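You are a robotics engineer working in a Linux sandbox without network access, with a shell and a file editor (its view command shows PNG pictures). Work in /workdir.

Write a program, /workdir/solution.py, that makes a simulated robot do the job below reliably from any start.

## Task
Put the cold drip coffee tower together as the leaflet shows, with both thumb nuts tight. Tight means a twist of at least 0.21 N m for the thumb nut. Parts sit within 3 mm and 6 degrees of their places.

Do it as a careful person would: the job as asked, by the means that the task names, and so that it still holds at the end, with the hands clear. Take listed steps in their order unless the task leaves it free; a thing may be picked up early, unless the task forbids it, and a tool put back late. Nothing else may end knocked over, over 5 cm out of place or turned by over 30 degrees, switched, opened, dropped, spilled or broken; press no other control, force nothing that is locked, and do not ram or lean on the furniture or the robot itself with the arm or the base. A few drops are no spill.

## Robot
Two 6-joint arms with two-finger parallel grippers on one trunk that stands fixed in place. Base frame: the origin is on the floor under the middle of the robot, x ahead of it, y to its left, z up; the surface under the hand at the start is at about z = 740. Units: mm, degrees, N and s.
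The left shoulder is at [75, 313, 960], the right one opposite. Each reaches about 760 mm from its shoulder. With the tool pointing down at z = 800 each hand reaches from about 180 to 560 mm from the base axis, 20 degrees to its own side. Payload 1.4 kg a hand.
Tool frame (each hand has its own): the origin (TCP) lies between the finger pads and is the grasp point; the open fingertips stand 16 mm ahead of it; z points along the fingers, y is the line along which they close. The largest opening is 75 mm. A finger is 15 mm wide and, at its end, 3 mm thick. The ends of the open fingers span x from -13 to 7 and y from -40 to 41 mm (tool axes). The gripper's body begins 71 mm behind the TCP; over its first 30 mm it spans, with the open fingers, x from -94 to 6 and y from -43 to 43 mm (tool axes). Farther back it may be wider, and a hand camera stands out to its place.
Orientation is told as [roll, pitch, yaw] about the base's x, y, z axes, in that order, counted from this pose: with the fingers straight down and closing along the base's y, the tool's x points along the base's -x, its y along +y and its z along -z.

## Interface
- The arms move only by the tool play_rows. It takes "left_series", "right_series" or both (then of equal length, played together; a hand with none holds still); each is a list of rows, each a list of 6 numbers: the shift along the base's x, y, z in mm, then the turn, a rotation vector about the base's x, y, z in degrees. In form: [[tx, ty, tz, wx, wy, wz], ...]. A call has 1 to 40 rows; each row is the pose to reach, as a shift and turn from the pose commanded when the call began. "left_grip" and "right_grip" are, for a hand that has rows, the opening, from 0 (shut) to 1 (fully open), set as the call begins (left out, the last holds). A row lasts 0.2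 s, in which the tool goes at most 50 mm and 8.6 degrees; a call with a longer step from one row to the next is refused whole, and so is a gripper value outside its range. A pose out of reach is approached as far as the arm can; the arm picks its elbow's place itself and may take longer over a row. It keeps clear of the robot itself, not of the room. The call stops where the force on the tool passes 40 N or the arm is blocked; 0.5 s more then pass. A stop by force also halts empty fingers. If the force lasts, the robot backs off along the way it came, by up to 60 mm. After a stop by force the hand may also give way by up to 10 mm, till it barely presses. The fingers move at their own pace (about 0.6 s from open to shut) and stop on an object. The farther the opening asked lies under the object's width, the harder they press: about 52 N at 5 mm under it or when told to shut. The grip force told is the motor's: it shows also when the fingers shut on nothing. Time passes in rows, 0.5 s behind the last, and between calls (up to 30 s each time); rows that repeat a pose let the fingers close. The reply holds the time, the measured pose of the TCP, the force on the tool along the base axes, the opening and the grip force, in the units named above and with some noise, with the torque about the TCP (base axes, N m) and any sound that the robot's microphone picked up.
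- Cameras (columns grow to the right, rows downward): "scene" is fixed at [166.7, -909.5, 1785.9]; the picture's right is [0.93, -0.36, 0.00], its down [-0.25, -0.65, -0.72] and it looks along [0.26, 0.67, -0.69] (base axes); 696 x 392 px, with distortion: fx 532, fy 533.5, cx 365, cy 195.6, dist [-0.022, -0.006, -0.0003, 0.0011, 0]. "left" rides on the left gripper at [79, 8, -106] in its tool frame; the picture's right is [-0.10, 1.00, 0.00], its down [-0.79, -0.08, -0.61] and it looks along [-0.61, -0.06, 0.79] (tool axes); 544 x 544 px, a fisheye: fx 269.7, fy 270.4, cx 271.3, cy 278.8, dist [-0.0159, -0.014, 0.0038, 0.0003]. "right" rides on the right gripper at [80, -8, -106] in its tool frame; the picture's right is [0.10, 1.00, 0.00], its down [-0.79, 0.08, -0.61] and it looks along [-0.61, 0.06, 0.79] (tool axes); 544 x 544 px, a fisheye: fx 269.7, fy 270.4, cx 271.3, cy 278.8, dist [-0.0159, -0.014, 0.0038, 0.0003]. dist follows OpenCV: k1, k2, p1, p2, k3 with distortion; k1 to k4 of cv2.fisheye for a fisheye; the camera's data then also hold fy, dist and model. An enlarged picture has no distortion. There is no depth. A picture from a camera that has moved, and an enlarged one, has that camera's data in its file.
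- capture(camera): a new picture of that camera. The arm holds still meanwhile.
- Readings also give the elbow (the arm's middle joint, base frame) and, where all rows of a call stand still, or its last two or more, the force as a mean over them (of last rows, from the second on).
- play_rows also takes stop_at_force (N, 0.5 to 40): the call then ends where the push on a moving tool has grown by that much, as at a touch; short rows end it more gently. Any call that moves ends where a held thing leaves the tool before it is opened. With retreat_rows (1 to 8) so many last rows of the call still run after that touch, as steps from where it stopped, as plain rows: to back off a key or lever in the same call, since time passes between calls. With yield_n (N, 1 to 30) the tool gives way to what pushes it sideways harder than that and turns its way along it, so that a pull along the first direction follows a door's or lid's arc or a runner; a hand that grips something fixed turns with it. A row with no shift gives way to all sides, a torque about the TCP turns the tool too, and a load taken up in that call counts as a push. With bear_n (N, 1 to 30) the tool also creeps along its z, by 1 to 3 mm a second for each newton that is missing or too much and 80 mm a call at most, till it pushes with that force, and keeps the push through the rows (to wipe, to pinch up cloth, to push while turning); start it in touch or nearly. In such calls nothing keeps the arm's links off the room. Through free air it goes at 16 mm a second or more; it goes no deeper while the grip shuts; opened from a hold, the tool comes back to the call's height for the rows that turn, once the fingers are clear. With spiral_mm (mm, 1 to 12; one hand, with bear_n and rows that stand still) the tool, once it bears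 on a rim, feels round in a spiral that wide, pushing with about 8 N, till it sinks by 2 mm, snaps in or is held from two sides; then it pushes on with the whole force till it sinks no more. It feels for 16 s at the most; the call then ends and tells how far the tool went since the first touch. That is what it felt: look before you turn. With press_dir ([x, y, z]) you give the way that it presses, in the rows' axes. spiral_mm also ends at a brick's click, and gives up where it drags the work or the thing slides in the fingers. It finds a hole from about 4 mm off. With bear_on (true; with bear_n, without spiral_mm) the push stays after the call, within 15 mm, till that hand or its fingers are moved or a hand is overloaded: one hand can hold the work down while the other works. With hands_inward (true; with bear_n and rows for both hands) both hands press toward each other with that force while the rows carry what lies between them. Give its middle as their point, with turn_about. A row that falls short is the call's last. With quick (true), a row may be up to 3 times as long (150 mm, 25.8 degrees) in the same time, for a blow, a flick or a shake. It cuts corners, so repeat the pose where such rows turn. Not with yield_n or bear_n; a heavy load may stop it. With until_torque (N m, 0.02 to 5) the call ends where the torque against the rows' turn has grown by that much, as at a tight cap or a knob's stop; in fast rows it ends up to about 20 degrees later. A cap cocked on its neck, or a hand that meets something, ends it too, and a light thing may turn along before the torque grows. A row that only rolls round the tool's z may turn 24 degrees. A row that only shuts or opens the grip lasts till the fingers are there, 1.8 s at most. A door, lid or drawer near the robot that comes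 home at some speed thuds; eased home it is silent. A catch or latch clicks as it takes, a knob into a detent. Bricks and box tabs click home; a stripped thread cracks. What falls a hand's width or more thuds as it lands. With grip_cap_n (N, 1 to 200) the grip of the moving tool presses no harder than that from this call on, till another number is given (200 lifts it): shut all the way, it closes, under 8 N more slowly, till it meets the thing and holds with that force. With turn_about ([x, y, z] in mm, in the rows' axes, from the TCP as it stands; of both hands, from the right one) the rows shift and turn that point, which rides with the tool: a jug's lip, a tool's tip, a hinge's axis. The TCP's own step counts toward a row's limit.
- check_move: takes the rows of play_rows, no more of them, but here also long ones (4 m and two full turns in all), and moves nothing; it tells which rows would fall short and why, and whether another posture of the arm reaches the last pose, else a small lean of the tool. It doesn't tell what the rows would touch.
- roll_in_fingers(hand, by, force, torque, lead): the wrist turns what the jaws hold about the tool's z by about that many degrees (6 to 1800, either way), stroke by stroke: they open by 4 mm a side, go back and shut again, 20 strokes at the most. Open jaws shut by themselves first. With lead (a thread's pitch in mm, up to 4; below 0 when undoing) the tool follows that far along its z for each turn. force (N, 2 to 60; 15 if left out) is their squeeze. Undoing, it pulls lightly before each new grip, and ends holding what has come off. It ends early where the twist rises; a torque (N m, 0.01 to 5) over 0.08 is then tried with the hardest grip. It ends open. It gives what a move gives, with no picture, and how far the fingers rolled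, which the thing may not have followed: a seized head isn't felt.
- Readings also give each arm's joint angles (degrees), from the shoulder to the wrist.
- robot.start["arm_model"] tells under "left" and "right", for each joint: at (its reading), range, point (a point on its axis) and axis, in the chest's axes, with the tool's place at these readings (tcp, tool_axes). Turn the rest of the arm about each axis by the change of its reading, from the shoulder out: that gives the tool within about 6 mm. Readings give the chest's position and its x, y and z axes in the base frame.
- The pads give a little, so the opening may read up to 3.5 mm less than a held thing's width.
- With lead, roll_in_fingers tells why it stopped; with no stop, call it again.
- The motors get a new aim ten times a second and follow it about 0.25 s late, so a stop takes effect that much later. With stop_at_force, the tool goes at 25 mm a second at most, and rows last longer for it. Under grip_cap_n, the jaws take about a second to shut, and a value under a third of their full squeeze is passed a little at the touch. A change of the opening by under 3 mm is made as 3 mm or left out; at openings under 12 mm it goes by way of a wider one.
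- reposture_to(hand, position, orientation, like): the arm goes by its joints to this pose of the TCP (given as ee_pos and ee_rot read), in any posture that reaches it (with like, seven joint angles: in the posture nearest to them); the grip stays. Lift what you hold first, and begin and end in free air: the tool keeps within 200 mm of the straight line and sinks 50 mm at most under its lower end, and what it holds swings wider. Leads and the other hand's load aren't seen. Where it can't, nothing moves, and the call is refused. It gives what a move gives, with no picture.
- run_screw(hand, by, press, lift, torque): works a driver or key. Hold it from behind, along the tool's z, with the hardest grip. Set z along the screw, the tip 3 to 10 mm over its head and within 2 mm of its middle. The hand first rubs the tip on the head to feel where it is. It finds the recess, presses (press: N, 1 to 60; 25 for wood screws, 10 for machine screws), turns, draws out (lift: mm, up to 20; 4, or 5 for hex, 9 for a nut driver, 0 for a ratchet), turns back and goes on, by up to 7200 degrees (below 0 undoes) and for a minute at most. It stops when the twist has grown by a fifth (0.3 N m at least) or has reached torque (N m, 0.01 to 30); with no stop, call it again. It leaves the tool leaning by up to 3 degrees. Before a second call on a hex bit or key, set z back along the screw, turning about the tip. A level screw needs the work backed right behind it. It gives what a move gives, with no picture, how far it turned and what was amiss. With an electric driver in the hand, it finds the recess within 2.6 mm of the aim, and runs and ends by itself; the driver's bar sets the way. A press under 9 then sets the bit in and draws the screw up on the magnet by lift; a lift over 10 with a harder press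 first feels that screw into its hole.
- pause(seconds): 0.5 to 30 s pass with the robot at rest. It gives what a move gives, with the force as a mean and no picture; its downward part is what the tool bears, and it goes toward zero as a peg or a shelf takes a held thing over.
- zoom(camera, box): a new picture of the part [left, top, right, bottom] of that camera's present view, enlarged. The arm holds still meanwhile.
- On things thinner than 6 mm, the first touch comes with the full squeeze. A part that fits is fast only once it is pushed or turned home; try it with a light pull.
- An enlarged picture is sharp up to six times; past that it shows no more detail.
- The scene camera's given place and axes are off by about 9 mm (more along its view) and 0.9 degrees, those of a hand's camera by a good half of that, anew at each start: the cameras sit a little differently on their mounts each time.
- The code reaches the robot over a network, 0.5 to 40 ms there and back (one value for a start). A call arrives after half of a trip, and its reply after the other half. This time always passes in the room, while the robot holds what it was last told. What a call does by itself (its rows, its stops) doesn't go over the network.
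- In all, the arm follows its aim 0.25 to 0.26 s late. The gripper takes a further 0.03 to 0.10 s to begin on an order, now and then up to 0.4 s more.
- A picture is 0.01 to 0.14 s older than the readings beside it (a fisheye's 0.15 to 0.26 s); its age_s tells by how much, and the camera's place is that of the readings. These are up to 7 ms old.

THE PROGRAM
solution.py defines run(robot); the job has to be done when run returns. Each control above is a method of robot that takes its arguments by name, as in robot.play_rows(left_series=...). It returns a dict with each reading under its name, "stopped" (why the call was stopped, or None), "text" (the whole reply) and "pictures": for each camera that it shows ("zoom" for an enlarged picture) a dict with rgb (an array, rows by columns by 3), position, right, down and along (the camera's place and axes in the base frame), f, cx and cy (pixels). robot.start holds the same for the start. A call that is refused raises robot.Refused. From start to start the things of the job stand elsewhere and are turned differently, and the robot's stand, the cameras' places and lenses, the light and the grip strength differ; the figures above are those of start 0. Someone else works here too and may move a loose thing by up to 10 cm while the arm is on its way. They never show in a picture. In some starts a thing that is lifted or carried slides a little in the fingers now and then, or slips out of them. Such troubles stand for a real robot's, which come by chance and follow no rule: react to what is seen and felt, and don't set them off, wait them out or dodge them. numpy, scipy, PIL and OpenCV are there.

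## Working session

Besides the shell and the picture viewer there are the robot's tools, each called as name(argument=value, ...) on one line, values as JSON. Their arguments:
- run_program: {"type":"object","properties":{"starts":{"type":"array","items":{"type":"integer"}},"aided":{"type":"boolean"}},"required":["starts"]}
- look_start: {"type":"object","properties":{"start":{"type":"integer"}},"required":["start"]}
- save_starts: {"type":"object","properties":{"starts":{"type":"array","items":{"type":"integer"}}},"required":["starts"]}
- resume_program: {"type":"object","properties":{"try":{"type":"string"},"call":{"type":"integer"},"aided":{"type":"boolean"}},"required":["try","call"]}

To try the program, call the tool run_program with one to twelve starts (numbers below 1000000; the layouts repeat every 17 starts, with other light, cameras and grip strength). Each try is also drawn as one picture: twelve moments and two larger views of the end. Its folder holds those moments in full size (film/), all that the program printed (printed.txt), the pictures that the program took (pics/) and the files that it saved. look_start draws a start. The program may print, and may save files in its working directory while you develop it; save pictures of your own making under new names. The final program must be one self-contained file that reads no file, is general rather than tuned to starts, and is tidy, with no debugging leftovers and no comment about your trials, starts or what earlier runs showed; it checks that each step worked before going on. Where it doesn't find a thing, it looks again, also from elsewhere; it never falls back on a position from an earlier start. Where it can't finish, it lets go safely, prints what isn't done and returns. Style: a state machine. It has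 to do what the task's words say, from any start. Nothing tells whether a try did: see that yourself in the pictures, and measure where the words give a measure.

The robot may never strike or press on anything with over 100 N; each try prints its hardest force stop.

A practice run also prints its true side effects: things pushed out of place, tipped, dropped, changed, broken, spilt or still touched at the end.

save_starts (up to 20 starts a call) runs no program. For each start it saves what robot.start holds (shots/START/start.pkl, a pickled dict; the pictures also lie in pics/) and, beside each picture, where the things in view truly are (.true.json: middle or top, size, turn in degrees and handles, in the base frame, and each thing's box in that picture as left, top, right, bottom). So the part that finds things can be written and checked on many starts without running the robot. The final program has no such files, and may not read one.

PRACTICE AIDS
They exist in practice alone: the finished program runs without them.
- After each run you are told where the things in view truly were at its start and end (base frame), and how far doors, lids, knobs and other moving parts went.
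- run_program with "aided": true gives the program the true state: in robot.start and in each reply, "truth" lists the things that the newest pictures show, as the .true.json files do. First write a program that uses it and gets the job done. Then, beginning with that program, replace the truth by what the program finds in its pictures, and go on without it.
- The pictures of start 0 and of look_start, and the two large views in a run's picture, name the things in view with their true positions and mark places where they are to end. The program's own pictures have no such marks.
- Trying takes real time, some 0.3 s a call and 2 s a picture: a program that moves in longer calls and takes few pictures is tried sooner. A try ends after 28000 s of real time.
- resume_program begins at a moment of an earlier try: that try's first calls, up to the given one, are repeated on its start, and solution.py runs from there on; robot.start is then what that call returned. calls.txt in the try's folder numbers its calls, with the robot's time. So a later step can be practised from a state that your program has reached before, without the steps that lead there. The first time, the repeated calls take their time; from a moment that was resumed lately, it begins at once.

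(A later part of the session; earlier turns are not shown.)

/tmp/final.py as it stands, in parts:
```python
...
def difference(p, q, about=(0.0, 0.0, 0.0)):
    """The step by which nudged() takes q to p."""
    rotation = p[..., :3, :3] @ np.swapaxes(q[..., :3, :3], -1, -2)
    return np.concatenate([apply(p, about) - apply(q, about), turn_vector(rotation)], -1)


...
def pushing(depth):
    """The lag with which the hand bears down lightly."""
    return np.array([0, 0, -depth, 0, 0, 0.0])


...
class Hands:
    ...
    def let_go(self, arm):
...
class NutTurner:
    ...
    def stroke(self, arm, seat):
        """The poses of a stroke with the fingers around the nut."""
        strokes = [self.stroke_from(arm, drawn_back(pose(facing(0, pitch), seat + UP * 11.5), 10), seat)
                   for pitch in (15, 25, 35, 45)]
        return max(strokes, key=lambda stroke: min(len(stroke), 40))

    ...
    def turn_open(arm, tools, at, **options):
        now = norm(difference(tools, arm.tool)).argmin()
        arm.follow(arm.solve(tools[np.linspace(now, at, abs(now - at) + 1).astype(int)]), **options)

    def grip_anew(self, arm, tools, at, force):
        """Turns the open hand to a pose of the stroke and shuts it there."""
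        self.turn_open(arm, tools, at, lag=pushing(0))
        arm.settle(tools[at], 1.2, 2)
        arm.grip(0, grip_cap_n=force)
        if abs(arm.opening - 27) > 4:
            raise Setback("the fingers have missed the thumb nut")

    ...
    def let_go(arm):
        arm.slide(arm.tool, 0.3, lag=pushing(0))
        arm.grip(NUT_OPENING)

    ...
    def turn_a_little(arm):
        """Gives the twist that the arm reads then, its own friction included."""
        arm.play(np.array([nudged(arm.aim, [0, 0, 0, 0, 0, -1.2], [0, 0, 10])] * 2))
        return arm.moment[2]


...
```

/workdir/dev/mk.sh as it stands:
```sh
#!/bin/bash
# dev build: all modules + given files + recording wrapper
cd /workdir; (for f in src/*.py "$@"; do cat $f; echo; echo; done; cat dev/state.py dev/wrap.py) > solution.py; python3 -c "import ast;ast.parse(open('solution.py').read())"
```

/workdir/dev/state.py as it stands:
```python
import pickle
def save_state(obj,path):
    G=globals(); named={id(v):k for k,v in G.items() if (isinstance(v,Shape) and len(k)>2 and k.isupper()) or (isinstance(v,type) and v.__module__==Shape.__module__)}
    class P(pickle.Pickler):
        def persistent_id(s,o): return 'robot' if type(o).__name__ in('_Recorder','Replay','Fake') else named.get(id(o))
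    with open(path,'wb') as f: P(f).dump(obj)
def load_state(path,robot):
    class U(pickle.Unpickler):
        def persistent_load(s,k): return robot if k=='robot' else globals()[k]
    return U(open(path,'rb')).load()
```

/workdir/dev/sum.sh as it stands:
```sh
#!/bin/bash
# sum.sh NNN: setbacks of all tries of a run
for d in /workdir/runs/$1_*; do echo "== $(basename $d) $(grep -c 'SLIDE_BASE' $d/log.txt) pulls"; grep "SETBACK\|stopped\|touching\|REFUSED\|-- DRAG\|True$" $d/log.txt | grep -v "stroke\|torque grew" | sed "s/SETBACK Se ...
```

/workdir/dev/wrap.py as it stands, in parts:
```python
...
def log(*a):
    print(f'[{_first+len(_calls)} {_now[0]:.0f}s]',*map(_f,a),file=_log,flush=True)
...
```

run_program(starts=[90,91,92,94,95,96])

```text
start 90: the program ran to its end; ended at 1832 s after 1781 calls; force stops 0; side effects: none; picture: runs/051_start90/film.png
truly, at the start (base frame, mm): dripper base middle [462.0, -70.0, 853.0], turned 98.0 degrees; pillar sleeve middle [418.0, 246.0, 791.0], turned -92.0 degrees; pillar sleeve middle [420.0, -370.0, 791.0], turned -90.0 degrees; dripper shelf middle [663.0, 245.0, 753.0], turned -27.0 degrees; pillar sleeve middle [415.0, 176.0, 791.0], turned -92.0 degrees; pillar sleeve middle [420.0, -300.0, 791.0], turned -90.0 degrees; dripper shelf middle [515.0, 173.0, 754.0], turned -93.0 degrees; small carafe middle [510.0, -235.0, 781.0], turned -90.0 degrees; filter cup middle [643.0, -453.0, 766.0], turned 18.0 degrees; coffee sieve middle [560.0, -300.0, 772.0], turned -90.0 degrees; dripper tank middle [692.0, -266.0, 781.0], turned 125.0 degrees; knobbed lid middle [523.0, -417.0, 762.0], turned -114.0 degrees; thumb nut middle [386.0, 136.0, 756.0], turned 24.0 degrees; thumb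 nut middle [391.0, -421.0, 751.0], turned -13.0 degrees; dripper cup board middle [520.0, -300.0, 753.0], turned -90.0 degrees
truly, at the end (base frame, mm): dripper base middle [313.0, -10.0, 853.0], turned 90.0 degrees; pillar sleeve middle [313.0, 62.0, 903.0], turned -121.0 degrees; pillar sleeve middle [313.0, -82.0, 903.0], turned -40.0 degrees; dripper shelf middle [313.0, -9.0, 952.0], turned -90.0 degrees; pillar sleeve middle [313.0, 62.0, 805.0], turned 163.0 degrees; pillar sleeve middle [313.0, -82.0, 805.0], turned 14.0 degrees; dripper shelf middle [313.0, -9.0, 854.0], turned -90.0 degrees; small carafe middle [313.0, -9.0, 795.0], turned -101.0 degrees; filter cup middle [314.0, -9.0, 866.0], turned -147.0 degrees; coffee sieve middle [314.0, -7.0, 888.0], turned -56.0 degrees; dripper tank middle [313.0, -8.0, 977.0], turned -162.0 degrees; knobbed lid middle [313.0, -8.0, 1025.0], turned -18.0 degrees; thumb nut middle [313.0, 62.0, 966.0], turned -127.0 degrees; thumb nut middle [313.0, -82.0, 966.0], turned -133.0 degrees; dripper cup board middle [519.0, -300.0, 753.0], turned -90.0 degrees; dripper frame board middle [515.0, 173.0, 753.0], turned -92.0 degrees

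start 91: the program ran to its end; ended at 1835 s after 1927 calls; force stops 0; side effects: none; picture: runs/051_start91/film.png
truly, at the start (base frame, mm): dripper base middle [502.0, 39.0, 853.0], turned -77.0 degrees; pillar sleeve middle [496.0, 354.0, 791.0], turned -86.0 degrees; pillar sleeve middle [471.0, -277.0, 791.0], turned -89.0 degrees; dripper shelf middle [695.0, 296.0, 754.0], turned -84.0 degrees; pillar sleeve middle [501.0, 284.0, 791.0], turned -86.0 degrees; pillar sleeve middle [470.0, -207.0, 791.0], turned -89.0 degrees; dripper shelf middle [596.0, 343.0, 754.0], turned 77.0 degrees; small carafe middle [526.0, -140.0, 781.0], turned -127.0 degrees; filter cup middle [659.0, -233.0, 776.0], turned 145.0 degrees; coffee sieve middle [559.0, -329.0, 769.0], turned -74.0 degrees; dripper tank middle [701.0, -99.0, 789.0], turned 158.0 degrees; knobbed lid middle [535.0, -247.0, 763.0], turned 5.0 degrees; thumb nut middle [453.0, 316.0, 751.0], turned 33.0 degrees; thumb nut middle [454.0, -166.0, 756.0], turned 100.0 degrees; dripper frame board middle [601.0, 290.0, 753.0], turned -86.0 degrees; tea towel middle [152.0, -800.0, 880.0], its own corners [[-63.0, -642.0, 880.0], [-66.0, -942.0, 881.0], [357.0, -951.0, 880.0], [359.0, -651.0, 880.0]], 100% lying open
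truly, at the end (base frame, mm): dripper base middle [322.0, 4.0, 853.0], turned -92.0 degrees; pillar sleeve middle [324.0, 76.0, 903.0], turned -140.0 degrees; pillar sleeve middle [320.0, -68.0, 903.0], turned -57.0 degrees; dripper shelf middle [322.0, 4.0, 952.0], turned -92.0 degrees; pillar sleeve middle [324.0, 76.0, 805.0], turned -166.0 degrees; pillar sleeve middle [319.0, -68.0, 805.0], turned -3.0 degrees; dripper shelf middle [322.0, 4.0, 854.0], turned 88.0 degrees; small carafe middle [321.0, 4.0, 795.0], turned -134.0 degrees; filter cup middle [322.0, 5.0, 866.0], turned 141.0 degrees; coffee sieve middle [322.0, 6.0, 888.0], turned -18.0 degrees; dripper tank middle [322.0, 5.0, 977.0], turned -168.0 degrees; knobbed lid middle [323.0, 6.0, 1025.0], turned 50.0 degrees; thumb nut middle [324.0, 76.0, 966.0], turned 140.0 degrees; thumb nut middle [319.0, -68.0, 966.0], turned -108.0 degrees; dripper frame board middle [604.0, 290.0, 753.0], turned -87.0 degrees; dripper cup board middle [570.0, -206.0, 753.0], turned -89.0 degrees

start 92: the program ran to its end; ended at 1677 s after 1608 calls; force stops 0; side effects: none; picture: runs/051_start92/film.png
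truly, at the start (base frame, mm): dripper base middle [486.0, 36.0, 853.0], turned 29.0 degrees; pillar sleeve middle [478.0, 389.0, 791.0], turned -98.0 degrees; pillar sleeve middle [482.0, -287.0, 791.0], turned -92.0 degrees; dripper shelf middle [710.0, 325.0, 754.0], turned -178.0 degrees; pillar sleeve middle [469.0, 320.0, 791.0], turned -98.0 degrees; pillar sleeve middle [484.0, -217.0, 791.0], turned -92.0 degrees; dripper shelf middle [554.0, 388.0, 754.0], turned 74.0 degrees; small carafe middle [576.0, -154.0, 781.0], turned -92.0 degrees; filter cup middle [685.0, -253.0, 776.0], turned 150.0 degrees; coffee sieve middle [438.0, -145.0, 769.0], turned 80.0 degrees; dripper tank middle [676.0, -157.0, 789.0], turned -92.0 degrees; knobbed lid middle [555.0, -297.0, 763.0], turned -1.0 degrees; thumb nut middle [487.0, 251.0, 756.0], turned 87.0 degrees; thumb nut middle [437.0, -298.0, 751.0], turned 104.0 degrees; dripper cup board middle [584.0, -220.0, 753.0], turned -92.0 degrees; tea towel middle [152.0, -800.0, 880.0], its own corners [[-63.0, -642.0, 880.0], [-66.0, -942.0, 881.0], [357.0, -951.0, 880.0], [359.0, -651.0, 880.0]], 100% lying open
truly, at the end (base frame, mm): dripper base middle [328.0, 0.0, 853.0], turned 93.0 degrees; pillar sleeve middle [324.0, 71.0, 903.0], turned -149.0 degrees; pillar sleeve middle [331.0, -72.0, 903.0], turned -56.0 degrees; dripper shelf middle [328.0, -1.0, 952.0], turned 93.0 degrees; pillar sleeve middle [324.0, 71.0, 805.0], turned 156.0 degrees; pillar sleeve middle [332.0, -72.0, 805.0], turned -31.0 degrees; dripper shelf middle [328.0, 0.0, 854.0], turned 93.0 degrees; small carafe middle [328.0, 0.0, 795.0], turned -98.0 degrees; filter cup middle [328.0, 1.0, 866.0], turned 145.0 degrees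; coffee sieve middle [329.0, 2.0, 888.0], turned 101.0 degrees; dripper tank middle [329.0, 0.0, 977.0], turned -51.0 degrees; knobbed lid middle [329.0, 0.0, 1025.0], turned 52.0 degrees; thumb nut middle [324.0, 72.0, 966.0], turned -168.0 degrees; thumb nut middle [331.0, -72.0, 966.0], turned -58.0 degrees; dripper frame board middle [568.0, 307.0, 753.0], turned -98.0 degrees; dripper cup board middle [584.0, -220.0, 753.0], turned -92.0 degrees

start 94: the program ran to its end; ended at 1803 s after 1729 calls; force stops 0; side effects: none; picture: runs/051_start94/film.png
truly, at the start (base frame, mm): dripper base middle [488.0, -11.0, 853.0], turned -165.0 degrees; pillar sleeve middle [477.0, 265.0, 791.0], turned -87.0 degrees; pillar sleeve middle [478.0, -333.0, 791.0], turned -87.0 degrees; dripper shelf middle [685.0, 176.0, 754.0], turned 73.0 degrees; pillar sleeve middle [480.0, 195.0, 791.0], turned -87.0 degrees; pillar sleeve middle [475.0, -263.0, 791.0], turned -87.0 degrees; dripper shelf middle [580.0, 200.0, 754.0], turned -88.0 degrees; small carafe middle [521.0, -178.0, 781.0], turned 77.0 degrees; filter cup middle [682.0, -327.0, 776.0], turned 15.0 degrees; coffee sieve middle [568.0, -259.0, 772.0], turned 10.0 degrees; dripper tank middle [689.0, -227.0, 789.0], turned 44.0 degrees; knobbed lid middle [560.0, -347.0, 763.0], turned -77.0 degrees; thumb nut middle [433.0, 223.0, 751.0], turned -75.0 degrees; thumb nut middle [448.0, -144.0, 750.0], turned 85.0 degrees; dripper cup board middle [575.0, -259.0, 753.0], turned -87.0 degrees; tea towel middle [152.0, -850.0, 880.0], its own corners [[-63.0, -692.0, 880.0], [-66.0, -992.0, 881.0], [357.0, -1001.0, 880.0], [359.0, -701.0, 880.0]], 100% lying open
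truly, at the end (base frame, mm): dripper base middle [338.0, -4.0, 853.0], turned -86.0 degrees; pillar sleeve middle [333.0, 68.0, 903.0], turned -127.0 degrees; pillar sleeve middle [344.0, -75.0, 903.0], turned -36.0 degrees; dripper shelf middle [339.0, -4.0, 952.0], turned 94.0 degrees; pillar sleeve middle [333.0, 68.0, 805.0], turned -171.0 degrees; pillar sleeve middle [344.0, -75.0, 805.0], turned 10.0 degrees; dripper shelf middle [339.0, -3.0, 854.0], turned -86.0 degrees; small carafe middle [339.0, -3.0, 795.0], turned 61.0 degrees; filter cup middle [339.0, -3.0, 866.0], turned 20.0 degrees; coffee sieve middle [340.0, -3.0, 888.0], turned 46.0 degrees; dripper tank middle [339.0, -3.0, 977.0], turned 79.0 degrees; knobbed lid middle [340.0, -2.0, 1025.0], turned -32.0 degrees; thumb nut middle [333.0, 68.0, 966.0], turned 55.0 degrees; thumb nut middle [344.0, -75.0, 966.0], turned 61.0 degrees; dripper cup board middle [575.0, -259.0, 753.0], turned -87.0 degrees; dripper frame board middle [579.0, 201.0, 753.0], turned -88.0 degrees

start 95: the program ran to its end; ended at 1776 s after 1743 calls; force stops 0; side effects: none; picture: runs/051_start95/film.png
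truly, at the start (base frame, mm): dripper base middle [471.0, -251.0, 853.0], turned 12.0 degrees; pillar sleeve middle [431.0, 70.0, 791.0], turned -91.0 degrees; pillar sleeve middle [430.0, -585.0, 791.0], turned -78.0 degrees; dripper shelf middle [657.0, 90.0, 754.0], turned -132.0 degrees; pillar sleeve middle [430.0, 0.0, 791.0], turned -91.0 degrees; pillar sleeve middle [416.0, -517.0, 791.0], turned -78.0 degrees; dripper shelf middle [530.0, -2.0, 754.0], turned -92.0 degrees; small carafe middle [497.0, -372.0, 778.0], turned -154.0 degrees; filter cup middle [624.0, -579.0, 776.0], turned 119.0 degrees; coffee sieve middle [398.0, -391.0, 768.0], turned 65.0 degrees; dripper tank middle [626.0, -456.0, 789.0], turned -121.0 degrees; knobbed lid middle [529.0, -611.0, 763.0], turned -7.0 degrees; thumb nut middle [372.0, -50.0, 748.0], turned 52.0 degrees; thumb nut middle [477.0, -495.0, 756.0], turned -25.0 degrees; dripper cup board middle [514.0, -497.0, 753.0], turned -78.0 degrees; dripper frame board middle [530.0, -2.0, 753.0], turned -91.0 degrees
truly, at the end (base frame, mm): dripper base middle [310.0, -18.0, 853.0], turned -81.0 degrees; pillar sleeve middle [298.0, 53.0, 805.0], turned -138.0 degrees; pillar sleeve middle [298.0, 53.0, 903.0], turned 21.0 degrees; dripper shelf middle [309.0, -18.0, 952.0], turned 99.0 degrees; pillar sleeve middle [321.0, -89.0, 805.0], turned -87.0 degrees; pillar sleeve middle [321.0, -89.0, 903.0], turned -2.0 degrees; dripper shelf middle [310.0, -18.0, 854.0], turned -81.0 degrees; small carafe middle [310.0, -18.0, 795.0], turned -125.0 degrees; filter cup middle [310.0, -17.0, 866.0], turned -151.0 degrees; coffee sieve middle [310.0, -17.0, 888.0], turned 68.0 degrees; dripper tank middle [309.0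, -17.0, 977.0], turned -51.0 degrees; knobbed lid middle [310.0, -16.0, 1025.0], turned 87.0 degrees; thumb nut middle [298.0, 53.0, 966.0], turned 162.0 degrees; thumb nut middle [321.0, -89.0, 966.0], turned -152.0 degrees; dripper cup board middle [514.0, -497.0, 753.0], turned -78.0 degrees

start 96: the program ran to its end; ended at 1611 s after 1572 calls; force stops 0; side effects: none; picture: runs/051_start96/film.png
truly, at the start (base frame, mm): dripper base middle [479.0, -55.0, 853.0], turned -94.0 degrees; pillar sleeve middle [410.0, 293.0, 791.0], turned -98.0 degrees; pillar sleeve middle [404.0, -375.0, 791.0], turned -89.0 degrees; dripper shelf middle [634.0, 246.0, 754.0], turned -176.0 degrees; pillar sleeve middle [401.0, 224.0, 791.0], turned -98.0 degrees; pillar sleeve middle [403.0, -305.0, 791.0], turned -89.0 degrees; dripper shelf middle [474.0, 299.0, 754.0], turned -92.0 degrees; small carafe middle [491.0, -239.0, 781.0], turned -89.0 degrees; filter cup middle [632.0, -332.0, 776.0], turned 120.0 degrees; coffee sieve middle [663.0, -417.0, 764.0], turned 175.0 degrees; dripper tank middle [606.0, -217.0, 789.0], turned -167.0 degrees; knobbed lid middle [494.0, -369.0, 763.0], turned -89.0 degrees; thumb nut middle [537.0, 149.0, 756.0], turned -78.0 degrees; thumb nut middle [428.0, -253.0, 756.0], turned 139.0 degrees; dripper frame board middle [500.0, 210.0, 753.0], turned -98.0 degrees; dripper cup board middle [503.0, -303.0, 753.0], turned -89.0 degrees
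truly, at the end (base frame, mm): dripper base middle [323.0, 9.0, 853.0], turned -97.0 degrees; pillar sleeve middle [333.0, 80.0, 903.0], turned -146.0 degrees; pillar sleeve middle [314.0, -62.0, 903.0], turned -25.0 degrees; dripper shelf middle [323.0, 9.0, 952.0], turned 82.0 degrees; pillar sleeve middle [332.0, 80.0, 805.0], turned 169.0 degrees; pillar sleeve middle [314.0, -63.0, 805.0], turned 20.0 degrees; dripper shelf middle [323.0, 9.0, 854.0], turned -98.0 degrees; small carafe middle [323.0, 10.0, 795.0], turned -106.0 degrees; filter cup middle [323.0, 8.0, 866.0], turned 129.0 degrees; coffee sieve middle [322.0, 8.0, 888.0], turned -139.0 degrees; dripper tank middle [324.0, 9.0, 977.0], turned -122.0 degrees; knobbed lid middle [324.0, 10.0, 1025.0], turned -26.0 degrees; thumb nut middle [332.0, 80.0, 966.0], turned 50.0 degrees; thumb nut middle [314.0, -63.0, 966.0], turned -45.0 degrees; dripper cup board middle [502.0, -303.0, 753.0], turned -89.0 degrees; dripper frame board middle [500.0, 211.0, 753.0], turned -98.0 degrees
```

```bash
cd /workdir && rm -rf src_050 && cp -r src src_051 && bash dev/sum.sh 051; grep -h "tight" runs/051_*/log.txt | sed 's/  */ /g' | cut -c1-190; grep -c rocked runs/051_*/log.txt; python3 dev/so.py 051; cat runs/051_*/printed.txt | head
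```

```text
== 051_start90 3 pulls
[117 33s] move thumb nut 16.46 [382.7 133.9 757.8] 1.59 to [292. 270. 740.] 0.0 True
[596 515s] move filter cup 31.3 [641.8 -455.9 768.3] 69.26 to [478. -75.1 756.9] 70.0 True
[616 568s] held thing touching [-8.5 -5.6 -23.3 -1.5 2.4 0.]
[627 586s] 'the filter cup is not where it was') 
[1019 825s] -- DRAG
== 051_start91 2 pulls
[627 466s] 'the filter cup is not where it was') 
[1128 768s] -- DRAG
[1482 1268s] move thumb nut 22.13 [453.7 318.2 753.] 45.8 to [340. 270. 740.] 0.0 True
== 051_start92 3 pulls
[117 33s] move sieve 15.71 [433.2 -141.7 765.9] 17.09 to [397. -411. 740.] 0.0 True
[885 692s] -- DRAG
== 051_start94 2 pulls
[117 35s] move thumb nut 16.55 [438.7 -139.7 751.1] 11.83 to [340. -270. 740.] 0.0 True
[129 82s] stopped play_rows stopped in row 8 (right hand): the held thing left the tool; the commanded pose is now the measured on
[129 82s] 'the thumb nut has slipped out of the fingers') 
[852 678s] -- DRAG
[1298 1255s] move thumb nut 22.19 [420.4 227.2 753.5] 45.56 to [337. 270. 740.] 0.0 True
== 051_start95 4 pulls
[116 30s] move thumb nut 16.27 [374.5 -45.7 749.3] 0.27 to [478. 207. 740.] 0.0 True
[186 157s] stopped play_rows stopped in row 31 (left hand): the held thing left the tool; the commanded pose is now the measured o
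[186 157s] 'the left hand was stopped') 
[221 200s] stopped play_rows stopped in row 14 (left hand): the held thing left the tool; the commanded pose is now the measured o
[221 200s] 'the left hand was stopped') 
[256 244s] stopped play_rows stopped in row 15 (left hand): the held thing left the tool; the commanded pose is now the measured o
[256 244s] 'the left hand was stopped') 
[660 578s] stopped play_rows stopped in row 6 (right hand): the held thing left the tool; the commanded pose is now the measured o
[660 578s] 'the filter cup has slipped out of the fingers') 
[787 651s] 'the sieve is not where it was') 
[1023 805s] -- DRAG
== 051_start96 2 pulls
[1362 1319s] tightened [ 3 2 -2 -1 2 6 2 3 2 4 3 0] [ 9 13 13 8 16 16 16 16 21 19 19 25 25 19 11 10 8 4 -5 -12 -9 -12 -8 -1 7 22 24 22 29 27 34 32 33] [-4.7 -1.1 -7.3 -0.9 1. -3. ]
[1598 1712s] tightened [ 2 5 5 2 0 0 -1 4 1 3 1 3] [ 3 9 9 14 11 12 6 15 7 10 0 -2 -8 -13 -8 3 12 16 15 17 17 22 25 20 27 25 35 32 31] [ 0.5 0.8 -7.2 0.5 1. -2.9]
[1469 1264s] tightened [ 4 4 0 2 5 -1 6 -2 3 1 3 2] [ 3 10 8 10 14 14 20 23 15 18 19 19 19 18 23 22 26 29 29 30 32 34] [-1.3 1.1 -7.2 -0.7 1.1 -3.2]
[1732 1719s] tightened [5 3 2 1 0 6 2 2 4 6 0 3] [ 1 9 13 6 10 14 19 16 18 18 18 20 21 18 17 13 11 7 2 -1 -8 1 8 5 14 17 25 21 27 26 31 28 30 31 35] [-0.1 2.8 -7.7 1.4 0.8 -3.1]
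[1224 1190s] tightened [0 0 1 3 2 2 5 0 2 4 4 4] [ 2 4 8 1 2 -5 -10 -5 3 5 10 6 4 11 13 15 17 14 20 15 16 24 23 24 23 27 33 33 34] [-2.3 1.8 -7.5 0.9 1.6 -2.5]
[1466 1586s] tightened [-1 2 4 1 4 4 2 2 -1 0 2 1] [11 10 11 10 15 15 19 13 16 21 20 16 24 23 26 25 29 32 33] [-0.3 0.5 -7.5 -0.7 0.7 -2.6]
[1170 1035s] tightened [-1 3 -5 -2 0 1 3 3 0 2 1 -1] [-1 -7 5 -1 -5 -1 4 1 1 2 -1 3 2 2 2 3 3 0 1 -3 3 4 3 -2 -2 2 4 2 6 5 2 4 1 0 6 4 5 4 5 5 4 2 4 4 4] [-1. -0.6 -7.6 -1. 1.1 -0.8]
[1285 1250s] tightened [ 0 0 2 3 4 2 0 4 -5 2 5 3] [-4 0 7 12 14 12 14 14 15 16 19 24 23 25 28 29 32 34] [-0.5 -0.3 -7.4 -0.8 0.6 -2.6]
[1571 1700s] tightened [ 0 2 -1 1 0 2 3 3 3 5 4 8] [ 5 4 8 8 8 10 10 12 11 2 16 11 8 11 3 0 -2 5 13 16 17 20 24 23 24 27 27 32 35] [-2.3 1.4 -7.9 0.7 1.7 -2.3]
[1341 1280s] tightened [ 1 2 4 4 1 4 1 1 6 3 2 -2] [ 9 9 11 13 12 18 16 20 20 21 18 20 20 23 26 26 26 28 32 29 30 30 30 31 37] [ 1.1 0.1 -7.6 0.4 0.4 -2.8]
[1587 1676s] tightened [ 5 2 -1 -1 5 0 3 5 4 7 2 -2] [ 4 8 10 14 15 11 12 16 17 22 19 25 23 28 43] [-1.2 0.6 -7.2 -0.2 0.9 -2.4]
[1155 1106s] tightened [4 2 2 3 4 0 2 4 2 4 2 4] [ 0 10 6 1 -1 0 1 3 5 2 5 9 11 15 15 13 16 16 18 16 10 15 16 20 18 21 21 23 22 27 26 29 31 31 33] [ 1.8 -0.3 -7.3 0.4 0.3 -2.7]
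[1414 1517s] tightened [ 3 1 2 2 -4 2 1 0 -2 4 4 0] [ 5 4 5 5 3 4 2 6 8 7 7 11 10 7 10 10 12 11 14 15 17 16 16 12 23 20 23 24 26 26 29 33 38] [ 0.3 1.5 -7.3 0.1 0.5 -3.1]
runs/051_start90/log.txt:0
runs/051_start91/log.txt:0
runs/051_start92/log.txt:0
runs/051_start94/log.txt:0
runs/051_start95/log.txt:0
runs/051_start96/log.txt:0
051/90 l 22.0 op0 13.3 [26.2 26.2 26.2 26.5 26.9] end 47s 26.9 depth [7.2 7.  7.  6.9]
051/90 l 22.0 op0 12.9 [26.2 26.2 26.2 26.5 26.7] end 47s 26.9 depth [7.  6.8 6.7]
051/91 l 26.0 op0 12.6 [26.9 26.4 26.4 26.5 26.8] end 55s 27.0 depth [7.  6.5 6.3 6.1]
051/91 l 30.0 op0 13.3 [25.  25.  25.2 25.5 25.7] end 29s 25.7 depth [5.7 5.6]
051/92 l 22.0 op0 13.5 [26.1 26.1 26.1 26.1 26.5] end 56s 26.7 depth [7.  7.  6.9 6.9 6.8]
051/92 l 26.0 op0 12.9 [25.8 25.8 26.1 26.1 26.7] end 43s 27.0 depth [5.5 5.5]
051/94 l 22.0 op0 12.5 [25.1 25.1 25.3 25.3 25.9] end 45s 26.0 depth [6.9 6.7 6.6 6.2]
051/94 l 26.0 op0 13.4 [26.4 26.4 26.7 26.8 27.7] end 40s 27.7 depth [5.9 5.9]
051/95 r 26.0 op0 13.0 [25.8 26.1 26.1 26.4 27. ] end 48s 27.0 depth [6.6 6.4]
051/95 l 26.0 op0 12.8 [24.6 24.9 25.1 25.2 25.8] end 55s 26.4 depth [6.9 6.3]
051/96 l 22.0 op0 12.8 [29.2 29.1 29.1 29.1 29.1] end 52s 29.1 depth [7.4 7.1 7. ]
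051/96 l 30.0 op0 12.9 [28.7 28.7 28.7 28.7 28.7] end 34s 28.7 depth [5.8 4.7 5. ]
```

```bash
cd /workdir && cat dev/x7.py && cp dev/x7.py dev/x10.py && cat >> dev/x10.py <<'E'
_t=NutTurner.tighten
def _twice(self,arm,seat):
    ok=_t(self,arm,seat)
    if ok:
        tools=self.stroke(arm,seat); start=max(len(tools)//2-6,0); idle=[]; tw=[]; yaw=[]
        self.turn_open(arm,tools,start,lag=pushing(0))
        for _ in range(8): idle.append(self.turn_a_little(arm))
        self.grip_anew(arm,tools,start,200); t0=arm.tool
        while len(tw)<14 and not (tw and tw[-1]>0.27):
            tw.append(self.turn_a_little(arm)-np.median(idle[3:])); yaw.append(difference(arm.tool,t0)[5])
        log('VERIFY',(np.array(tw)*100).round().astype(int),np.array(yaw)); self.let_go(arm)
    return ok
NutTurner.tighten=_twice
E
bash dev/mk.sh dev/x10.py
```

```text
RESUME=None
def run(robot):
    job=load_state(RESUME,robot) if RESUME else Job(robot)
    job.run()
```

run_program(starts=[97,98,100,101,86,116])

```text
start 97: the program ran to its end; ended at 1650 s after 1634 calls; force stops 0; side effects: none; picture: runs/052_start97/film.png
truly, at the start (base frame, mm): dripper base middle [480.0, 85.0, 853.0], turned -14.0 degrees; pillar sleeve middle [471.0, 374.0, 791.0], turned -91.0 degrees; pillar sleeve middle [437.0, -216.0, 791.0], turned -96.0 degrees; dripper shelf middle [655.0, 238.0, 754.0], turned 94.0 degrees; pillar sleeve middle [470.0, 304.0, 791.0], turned -91.0 degrees; pillar sleeve middle [444.0, -146.0, 791.0], turned -96.0 degrees; dripper shelf middle [570.0, 302.0, 754.0], turned -92.0 degrees; small carafe middle [553.0, -85.0, 781.0], turned 112.0 degrees; filter cup middle [645.0, -174.0, 776.0], turned 170.0 degrees; coffee sieve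 middle [673.0, -72.0, 772.0], turned 170.0 degrees; dripper tank middle [606.0, -247.0, 789.0], turned -11.0 degrees; knobbed lid middle [486.0, -271.0, 761.0], turned -95.0 degrees; thumb nut middle [420.0, 256.0, 753.0], turned 85.0 degrees; thumb nut middle [489.0, -33.0, 752.0], turned -127.0 degrees; dripper frame board middle [570.0, 302.0, 753.0], turned -91.0 degrees; tea towel middle [152.0, -750.0, 880.0], its own corners [[-63.0, -592.0, 880.0], [-66.0, -892.0, 881.0], [357.0, -901.0, 880.0], [359.0, -601.0, 880.0]], 100% lying open
truly, at the end (base frame, mm): dripper base middle [319.0, 2.0, 853.0], turned -92.0 degrees; pillar sleeve middle [321.0, 73.0, 903.0], turned -143.0 degrees; pillar sleeve middle [317.0, -71.0, 903.0], turned -75.0 degrees; dripper shelf middle [319.0, 1.0, 952.0], turned 88.0 degrees; pillar sleeve middle [321.0, 73.0, 805.0], turned 160.0 degrees; pillar sleeve middle [317.0, -71.0, 805.0], turned -22.0 degrees; dripper shelf middle [319.0, 2.0, 854.0], turned -92.0 degrees; small carafe middle [319.0, 2.0, 795.0], turned 99.0 degrees; filter cup middle [318.0, 1.0, 866.0], turned 136.0 degrees; coffee sieve middle [319.0, 2.0, 888.0], turned -168.0 degrees; dripper tank middle [320.0, 1.0, 977.0], turned 28.0 degrees; knobbed lid middle [321.0, 2.0, 1025.0], turned -35.0 degrees; thumb nut middle [317.0, -70.0, 966.0], turned -65.0 degrees; thumb nut middle [322.0, 73.0, 966.0], turned 81.0 degrees; dripper frame board middle [570.0, 302.0, 753.0], turned -91.0 degrees; dripper cup board middle [542.0, -158.0, 753.0], turned -95.0 degrees

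start 98: the program ran to its end; ended at 1703 s after 1682 calls; force stops 0; side effects: none; picture: runs/052_start98/film.png
truly, at the start (base frame, mm): dripper base middle [470.0, -62.0, 853.0], turned 83.0 degrees; pillar sleeve middle [397.0, 264.0, 791.0], turned -81.0 degrees; pillar sleeve middle [420.0, -370.0, 791.0], turned -90.0 degrees; dripper shelf middle [601.0, 226.0, 754.0], turned -79.0 degrees; pillar sleeve middle [408.0, 195.0, 791.0], turned -81.0 degrees; pillar sleeve middle [420.0, -300.0, 791.0], turned -90.0 degrees; dripper shelf middle [507.0, 211.0, 754.0], turned -82.0 degrees; small carafe middle [510.0, -235.0, 781.0], turned -90.0 degrees; filter cup middle [601.0, -392.0, 776.0], turned 25.0 degrees; coffee sieve middle [560.0, -300.0, 772.0], turned -90.0 degrees; dripper tank middle [620.0, -88.0, 768.0], turned 152.0 degrees; knobbed lid middle [518.0, -402.0, 763.0], turned 101.0 degrees; thumb nut middle [453.0, 126.0, 756.0], turned 144.0 degrees; thumb nut middle [493.0, -295.0, 756.0], turned -34.0 degrees; dripper frame board middle [507.0, 211.0, 753.0], turned -81.0 degrees; dripper cup board middle [520.0, -300.0, 753.0], turned -90.0 degrees
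truly, at the end (base frame, mm): dripper base middle [311.0, -11.0, 853.0], turned 84.0 degrees; pillar sleeve middle [319.0, 60.0, 903.0], turned -116.0 degrees; pillar sleeve middle [304.0, -83.0, 903.0], turned -24.0 degrees; dripper shelf middle [311.0, -12.0, 952.0], turned -96.0 degrees; pillar sleeve middle [319.0, 60.0, 805.0], turned 158.0 degrees; pillar sleeve middle [304.0, -82.0, 805.0], turned 32.0 degrees; dripper shelf middle [311.0, -11.0, 854.0], turned -96.0 degrees; small carafe middle [311.0, -11.0, 795.0], turned -107.0 degrees; filter cup middle [310.0, -10.0, 866.0], turned 31.0 degrees; coffee sieve middle [310.0, -10.0, 888.0], turned -12.0 degrees; dripper tank middle [312.0, -12.0, 977.0], turned 23.0 degrees; knobbed lid middle [313.0, -12.0, 1025.0], turned 160.0 degrees; thumb nut middle [319.0, 60.0, 966.0], turned -105.0 degrees; thumb nut middle [304.0, -83.0, 966.0], turned 160.0 degrees; dripper cup board middle [520.0, -300.0, 753.0], turned -90.0 degrees; dripper frame board middle [506.0, 213.0, 753.0], turned -81.0 degrees

start 100: the program ran to its end; ended at 1608 s after 1566 calls; force stops 0; side effects: none; picture: runs/052_start100/film.png
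truly, at the start (base frame, mm): dripper base middle [411.0, 41.0, 853.0], turned 10.0 degrees; pillar sleeve middle [430.0, 343.0, 791.0], turned -88.0 degrees; pillar sleeve middle [426.0, -267.0, 791.0], turned -93.0 degrees; dripper shelf middle [647.0, 259.0, 754.0], turned 79.0 degrees; pillar sleeve middle [432.0, 273.0, 791.0], turned -88.0 degrees; pillar sleeve middle [430.0, -197.0, 791.0], turned -93.0 degrees; dripper shelf middle [532.0, 276.0, 754.0], turned -89.0 degrees; small carafe middle [502.0, -118.0, 781.0], turned -43.0 degrees; filter cup middle [657.0, -254.0, 776.0], turned 133.0 degrees; coffee sieve middle [570.0, -205.0, 772.0], turned -93.0 degrees; dripper tank middle [658.0, -119.0, 789.0], turned -119.0 degrees; knobbed lid middle [531.0, -289.0, 763.0], turned 50.0 degrees; thumb nut middle [376.0, 312.0, 748.0], turned 63.0 degrees; thumb nut middle [389.0, -105.0, 751.0], turned 107.0 degrees; dripper frame board middle [532.0, 276.0, 753.0], turned -88.0 degrees; dripper cup board middle [530.0, -203.0, 753.0], turned -93.0 degrees
truly, at the end (base frame, mm): dripper base middle [325.0, 8.0, 853.0], turned -90.0 degrees; pillar sleeve middle [326.0, 80.0, 903.0], turned -131.0 degrees; pillar sleeve middle [325.0, -64.0, 903.0], turned -63.0 degrees; dripper shelf middle [325.0, 7.0, 952.0], turned 90.0 degrees; pillar sleeve middle [326.0, 80.0, 805.0], turned 167.0 degrees; pillar sleeve middle [325.0, -64.0, 805.0], turned 13.0 degrees; dripper shelf middle [325.0, 8.0, 854.0], turned -90.0 degrees; small carafe middle [325.0, 9.0, 795.0], turned -59.0 degrees; filter cup middle [327.0, 8.0, 866.0], turned 150.0 degrees; coffee sieve middle [327.0, 9.0, 888.0], turned -61.0 degrees; dripper tank middle [326.0, 8.0, 977.0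], turned -83.0 degrees; knobbed lid middle [327.0, 8.0, 1025.0], turned 99.0 degrees; thumb nut middle [325.0, 80.0, 966.0], turned 177.0 degrees; thumb nut middle [325.0, -64.0, 966.0], turned -87.0 degrees; dripper frame board middle [532.0, 277.0, 753.0], turned -88.0 degrees; dripper cup board middle [530.0, -203.0, 753.0], turned -93.0 degrees

start 101: the program ran to its end; ended at 1723 s after 1638 calls; force stops 0; side effects: none; picture: runs/052_start101/film.png
truly, at the start (base frame, mm): dripper base middle [430.0, 44.0, 853.0], turned -83.0 degrees; pillar sleeve middle [420.0, 350.0, 791.0], turned -90.0 degrees; pillar sleeve middle [420.0, -270.0, 791.0], turned -90.0 degrees; dripper shelf middle [626.0, 173.0, 754.0], turned -84.0 degrees; pillar sleeve middle [420.0, 280.0, 791.0], turned -90.0 degrees; pillar sleeve middle [420.0, -200.0, 791.0], turned -90.0 degrees; dripper shelf middle [496.0, 402.0, 753.0], turned -89.0 degrees; small carafe middle [490.0, -122.0, 781.0], turned 144.0 degrees; filter cup middle [696.0, -263.0, 767.0], turned -97.0 degrees; coffee sieve middle [440.0, -324.0, 769.0], turned 86.0 degrees; dripper tank middle [599.0, -165.0, 789.0], turned 21.0 degrees; knobbed lid middle [552.0, -265.0, 763.0], turned 4.0 degrees; thumb nut middle [449.0, 237.0, 756.0], turned -53.0 degrees; thumb nut middle [484.0, -196.0, 756.0], turned -105.0 degrees; dripper frame board middle [520.0, 280.0, 753.0], turned -90.0 degrees; dripper cup board middle [520.0, -200.0, 753.0], turned -90.0 degrees
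truly, at the end (base frame, mm): dripper base middle [309.0, 18.0, 853.0], turned -89.0 degrees; pillar sleeve middle [308.0, 90.0, 903.0], turned -144.0 degrees; pillar sleeve middle [311.0, -54.0, 903.0], turned -53.0 degrees; dripper shelf middle [309.0, 18.0, 952.0], turned -89.0 degrees; pillar sleeve middle [308.0, 90.0, 805.0], turned 147.0 degrees; pillar sleeve middle [311.0, -53.0, 805.0], turned 12.0 degrees; dripper shelf middle [309.0, 19.0, 854.0], turned -89.0 degrees; small carafe middle [310.0, 19.0, 795.0], turned 124.0 degrees; filter cup middle [309.0, 18.0, 866.0], turned -142.0 degrees; coffee sieve middle [310.0, 19.0, 888.0], turned 174.0 degrees; dripper tank middle [310.0, 19.0, 977.0], turned 55.0 degrees; knobbed lid middle [311.0, 19.0, 1025.0], turned 49.0 degrees; thumb nut middle [307.0, 90.0, 966.0], turned 40.0 degrees; thumb nut middle [311.0, -54.0, 966.0], turned 3.0 degrees; dripper frame board middle [520.0, 277.0, 753.0], turned -90.0 degrees; dripper cup board middle [520.0, -200.0, 753.0], turned -90.0 degrees

start 86: the program ran to its end; ended at 1714 s after 1606 calls; force stops 0; side effects: none; picture: runs/052_start86/film.png
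truly, at the start (base frame, mm): dripper base middle [477.0, 40.0, 853.0], turned -44.0 degrees; pillar sleeve middle [470.0, 350.0, 791.0], turned -90.0 degrees; pillar sleeve middle [449.0, -272.0, 791.0], turned -94.0 degrees; dripper shelf middle [707.0, 300.0, 754.0], turned 84.0 degrees; pillar sleeve middle [470.0, 280.0, 791.0], turned -90.0 degrees; pillar sleeve middle [454.0, -202.0, 791.0], turned -94.0 degrees; dripper shelf middle [574.0, 310.0, 754.0], turned -113.0 degrees; small carafe middle [518.0, -188.0, 781.0], turned -162.0 degrees; filter cup middle [667.0, -235.0, 776.0], turned 94.0 degrees; coffee sieve middle [620.0, -321.0, 772.0], turned 103.0 degrees; dripper tank middle [627.0, -136.0, 789.0], turned 4.0 degrees; knobbed lid middle [538.0, -309.0, 763.0], turned 101.0 degrees; thumb nut middle [424.0, 281.0, 750.0], turned -115.0 degrees; thumb nut middle [432.0, -138.0, 756.0], turned -94.0 degrees; dripper frame board middle [570.0, 280.0, 753.0], turned -90.0 degrees; tea towel middle [152.0, -800.0, 880.0], its own corners [[-63.0, -642.0, 880.0], [-66.0, -942.0, 881.0], [357.0, -951.0, 880.0], [360.0, -651.0, 880.0]], 100% lying open
truly, at the end (base frame, mm): dripper base middle [314.0, -1.0, 853.0], turned -88.0 degrees; pillar sleeve middle [311.0, 71.0, 903.0], turned -139.0 degrees; pillar sleeve middle [316.0, -73.0, 903.0], turned -55.0 degrees; dripper shelf middle [314.0, -1.0, 952.0], turned 92.0 degrees; pillar sleeve middle [312.0, 71.0, 805.0], turned 161.0 degrees; pillar sleeve middle [316.0, -73.0, 805.0], turned -17.0 degrees; dripper shelf middle [314.0, -1.0, 854.0], turned -88.0 degrees; small carafe middle [314.0, -1.0, 795.0], turned -159.0 degrees; filter cup middle [314.0, 0.0, 866.0], turned 106.0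 degrees; coffee sieve middle [315.0, 1.0, 888.0], turned 145.0 degrees; dripper tank middle [315.0, -1.0, 977.0], turned 42.0 degrees; knobbed lid middle [316.0, 0.0, 1025.0], turned 157.0 degrees; thumb nut middle [311.0, 71.0, 966.0], turned -12.0 degrees; thumb nut middle [316.0, -73.0, 966.0], turned -20.0 degrees; dripper frame board middle [570.0, 280.0, 753.0], turned -90.0 degrees; dripper cup board middle [554.0, -210.0, 753.0], turned -94.0 degrees

start 116: the program ran to its end; ended at 1915 s after 1770 calls; force stops 0; side effects: none; picture: runs/052_start116/film.png
truly, at the start (base frame, mm): dripper base middle [478.0, -218.0, 853.0], turned -178.0 degrees; pillar sleeve middle [477.0, 123.0, 791.0], turned -103.0 degrees; pillar sleeve middle [470.0, -520.0, 791.0], turned -90.0 degrees; dripper shelf middle [669.0, -33.0, 754.0], turned -88.0 degrees; pillar sleeve middle [462.0, 55.0, 791.0], turned -103.0 degrees; pillar sleeve middle [470.0, -450.0, 791.0], turned -90.0 degrees; dripper shelf middle [539.0, 94.0, 754.0], turned 87.0 degrees; small carafe middle [560.0, -385.0, 781.0], turned -90.0 degrees; filter cup middle [684.0, -519.0, 776.0], turned 67.0 degrees; coffee sieve middle [466.0, -351.0, 772.0], turned -109.0 degrees; dripper tank middle [686.0, -263.0, 768.0], turned -5.0 degrees; knobbed lid middle [560.0, -576.0, 760.0], turned 140.0 degrees; thumb nut middle [421.0, 16.0, 756.0], turned -165.0 degrees; thumb nut middle [525.0, -451.0, 756.0], turned -14.0 degrees; dripper cup board middle [570.0, -450.0, 753.0], turned -90.0 degrees
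truly, at the end (base frame, mm): dripper base middle [312.0, 15.0, 853.0], turned -82.0 degrees; pillar sleeve middle [302.0, 86.0, 805.0], turned -154.0 degrees; pillar sleeve middle [302.0, 86.0, 903.0], turned -9.0 degrees; dripper shelf middle [312.0, 14.0, 952.0], turned -82.0 degrees; pillar sleeve middle [322.0, -57.0, 805.0], turned -109.0 degrees; pillar sleeve middle [322.0, -57.0, 903.0], turned -20.0 degrees; dripper shelf middle [312.0, 14.0, 854.0], turned 98.0 degrees; small carafe middle [312.0, 15.0, 795.0], turned -81.0 degrees; filter cup middle [313.0, 15.0, 866.0], turned 92.0 degrees; coffee sieve middle [314.0, 15.0, 888.0], turned -50.0 degrees; dripper tank middle [313.0, 15.0, 977.0], turned -52.0 degrees; knobbed lid middle [314.0, 15.0, 1025.0], turned -126.0 degrees; thumb nut middle [302.0, 86.0, 966.0], turned 19.0 degrees; thumb nut middle [322.0, -56.0, 966.0], turned -161.0 degrees; dripper cup board middle [570.0, -450.0, 753.0], turned -90.0 degrees
```

```bash
cd /workdir && bash dev/sum.sh 052; grep -h "VERIFY" runs/052_*/log.txt | sed 's/  */ /g' | cut -c1-190; grep -c rocked runs/052_*/log.txt | tr '\n' ' '; python3 dev/so.py 052 | cut -c1-100; cat runs/052_*/printed.txt | head
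```

```text
== 052_start100 2 pulls
[114 31s] move thumb nut 16.26 [379.9 -105.7 752.6] 28.5 to [292. -270. 740.] 0.0 True
== 052_start101 3 pulls
[498 420s] move filter cup 31.43 [696.8 -260.1 767.7] 69.97 to [475. -6.1 756.9] 70.0 True
[942 772s] 'the thumb nut is not where it was') 
== 052_start116 5 pulls
[116 30s] move thumb nut 16.46 [415.2 5.6 757.4] 1.56 to [409. 234. 740.] 0.0 True
[683 624s] move filter cup 22.02 [661.6 -534.3 783.2] 0.5 to [433. -177. 740.] 0.0 True
[1007 871s] -- DRAG
[1017 885s] touching [-5.9 -0.1 -10.2 -0.1 1.6 0.5] [-1.5 -0.3 -2.1 -0.1 0.3 0.3]
[1624 1795s] move tank 29.67 [671.7 -275.3 768.9] 89.99 to [305.5 -306. 768.] 90.0 True
== 052_start86 3 pulls
[117 31s] move thumb nut 16.01 [438. -132.9 757.3] 1.56 to [328. -267. 740.] 0.0 True
[816 674s] -- DRAG
== 052_start97 2 pulls
[116 29s] move thumb nut 18.41 [490.6 -27.8 753.7] 52.24 to [319. 279. 740.] 0.0 True
[1161 1086s] move thumb nut 29.55 [417.2 263.4 753.7] 91.96 to [469. 59.3 742.4] 15.0 True
== 052_start98 2 pulls
[1244 1160s] 'the thumb nut has not caught the thread') 
[1500 1568s] move tank 27.53 [621.7 -76.1 768.2] 90.27 to [470.5 -60. 768.] 90.0 True
[1129 1091s] VERIFY [-11 -12 3 12 18 27 27 35] [-1.4 -2.3 -3. -3.5 -4.2 -5. -5.9 -6.9]
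[1408 1512s] VERIFY [15 24 40] [-0.1 -0.2 -1.1]
[1234 1196s] VERIFY [ 3 16 26 37] [-0.5 -1.1 -1.9 -2.6]
[1497 1627s] VERIFY [15 35] [-0. -0.3]
[1355 1377s] VERIFY [ 9 21 31] [-0.2 -0.3 -0.9]
[1611 1790s] VERIFY [14 23 28] [-0.2 -0.5 -1.5]
[1171 1192s] VERIFY [ 4 -1 -2 -7 5 12 17 26 29] [-0.6 -1.8 -3.3 -4.8 -5.6 -6.1 -6.7 -7.8 -8.8]
[1449 1618s] VERIFY [ 5 4 2 -9 -6 1 6 17 42] [-0.3 -1.3 -3.3 -4.8 -6. -6.8 -7.3 -7.8 -8.5]
[1148 1081s] VERIFY [ 1 3 -3 -5 4 14 22 26 31] [-0.5 -1.8 -3.2 -5. -5.7 -6.2 -6.6 -7.4 -8.5]
[1477 1558s] VERIFY [12 14 13 8 4 8 -1 2 10 25 32] [ -0.2 -1.1 -2.4 -4. -5.4 -6.8 -8.3 -9.1 -9.8 -10.4 -11. ]
[1182 1103s] VERIFY [ -2 -1 -5 -14 -9 -3 8 23 24 29] [-0.6 -1.7 -3.4 -5. -6.2 -6.9 -7.3 -8. -8.6 -9.7]
[1487 1563s] VERIFY [ -5 2 -7 0 -7 -16 -14 -2 3 14 23 35] [ -0.5 -1.4 -2.4 -4.3 -5.7 -7. -8.5 -9. -9.5 -10. -10.7 -11.6]
runs/052_start100/log.txt:0 runs/052_start101/log.txt:0 runs/052_start116/log.txt:0 runs/052_start86/log.txt:0 runs/052_start97/log.txt:0 runs/052_start98/log.txt:0 52/100 l 22.0 op0 13.3 [26.2 26.2 26.6 26.6 27. ] end 51s 27.4 depth [7.1 6.5 6.6]
52/100 l 30.0 op0 12.5 [28.9 28.9 28.9 28.9 29.6] end 38s 29.6 depth [4.9 5.3]
52/101 l 22.0 op0 13.3 [24.1 24.3 24.4 24.4 24.6] end 66s 24.8 depth [10.8 10.5 10. ]
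52/101 l 30.0 op0 13.0 [26.3 26.3 26.4 27.2 27.6] end 47s 27.7 depth [5.9 5.7 5.6 5.6]
52/116 l 22.0 op0 13.2 [27.  26.1 26.4 26.7 27. ] end 50s 27.3 depth [7.2 7.2 7.1 7.  6.8]
52/116 r 30.0 op0 12.6 [26.1 26.1 26.2 26.4 26.7] end 29s 26.7 depth [4.8 4.5]
052/86 l 22.0 op0 13.6 [26.8 26.8 27.2 27.2 27.2] end 51s 27.2 depth [6.7 6.9]
052/86 l 30.0 op0 13.2 [28.8 28.8 28.8 28.8 28.8] end 46s 28.8 depth [5.7 5.5 5.4]
052/97 l 22.0 op0 13.0 [25.4 25.4 25.6 25.7 26.3] end 52s 26.6 depth [6.6 6.1 5.8 6.2 5.8]
052/97 l 30.0 op0 13.3 [25.7 25.7 25.9 26.3 26.6] end 31s 26.6 depth [4.6 4.8 4.9]
052/98 l 22.0 op0 13.3 [24.2 24.2 24.2 24.6 24.6] end 36s 24.6 depth [6.5 6.4]
052/98 l 26.0 op0 13.3 [26.9 27.3 27.3 27.3 27.7] end 46s 27.7 depth [5.3 5.2 5.3 5.3 5.3]
```

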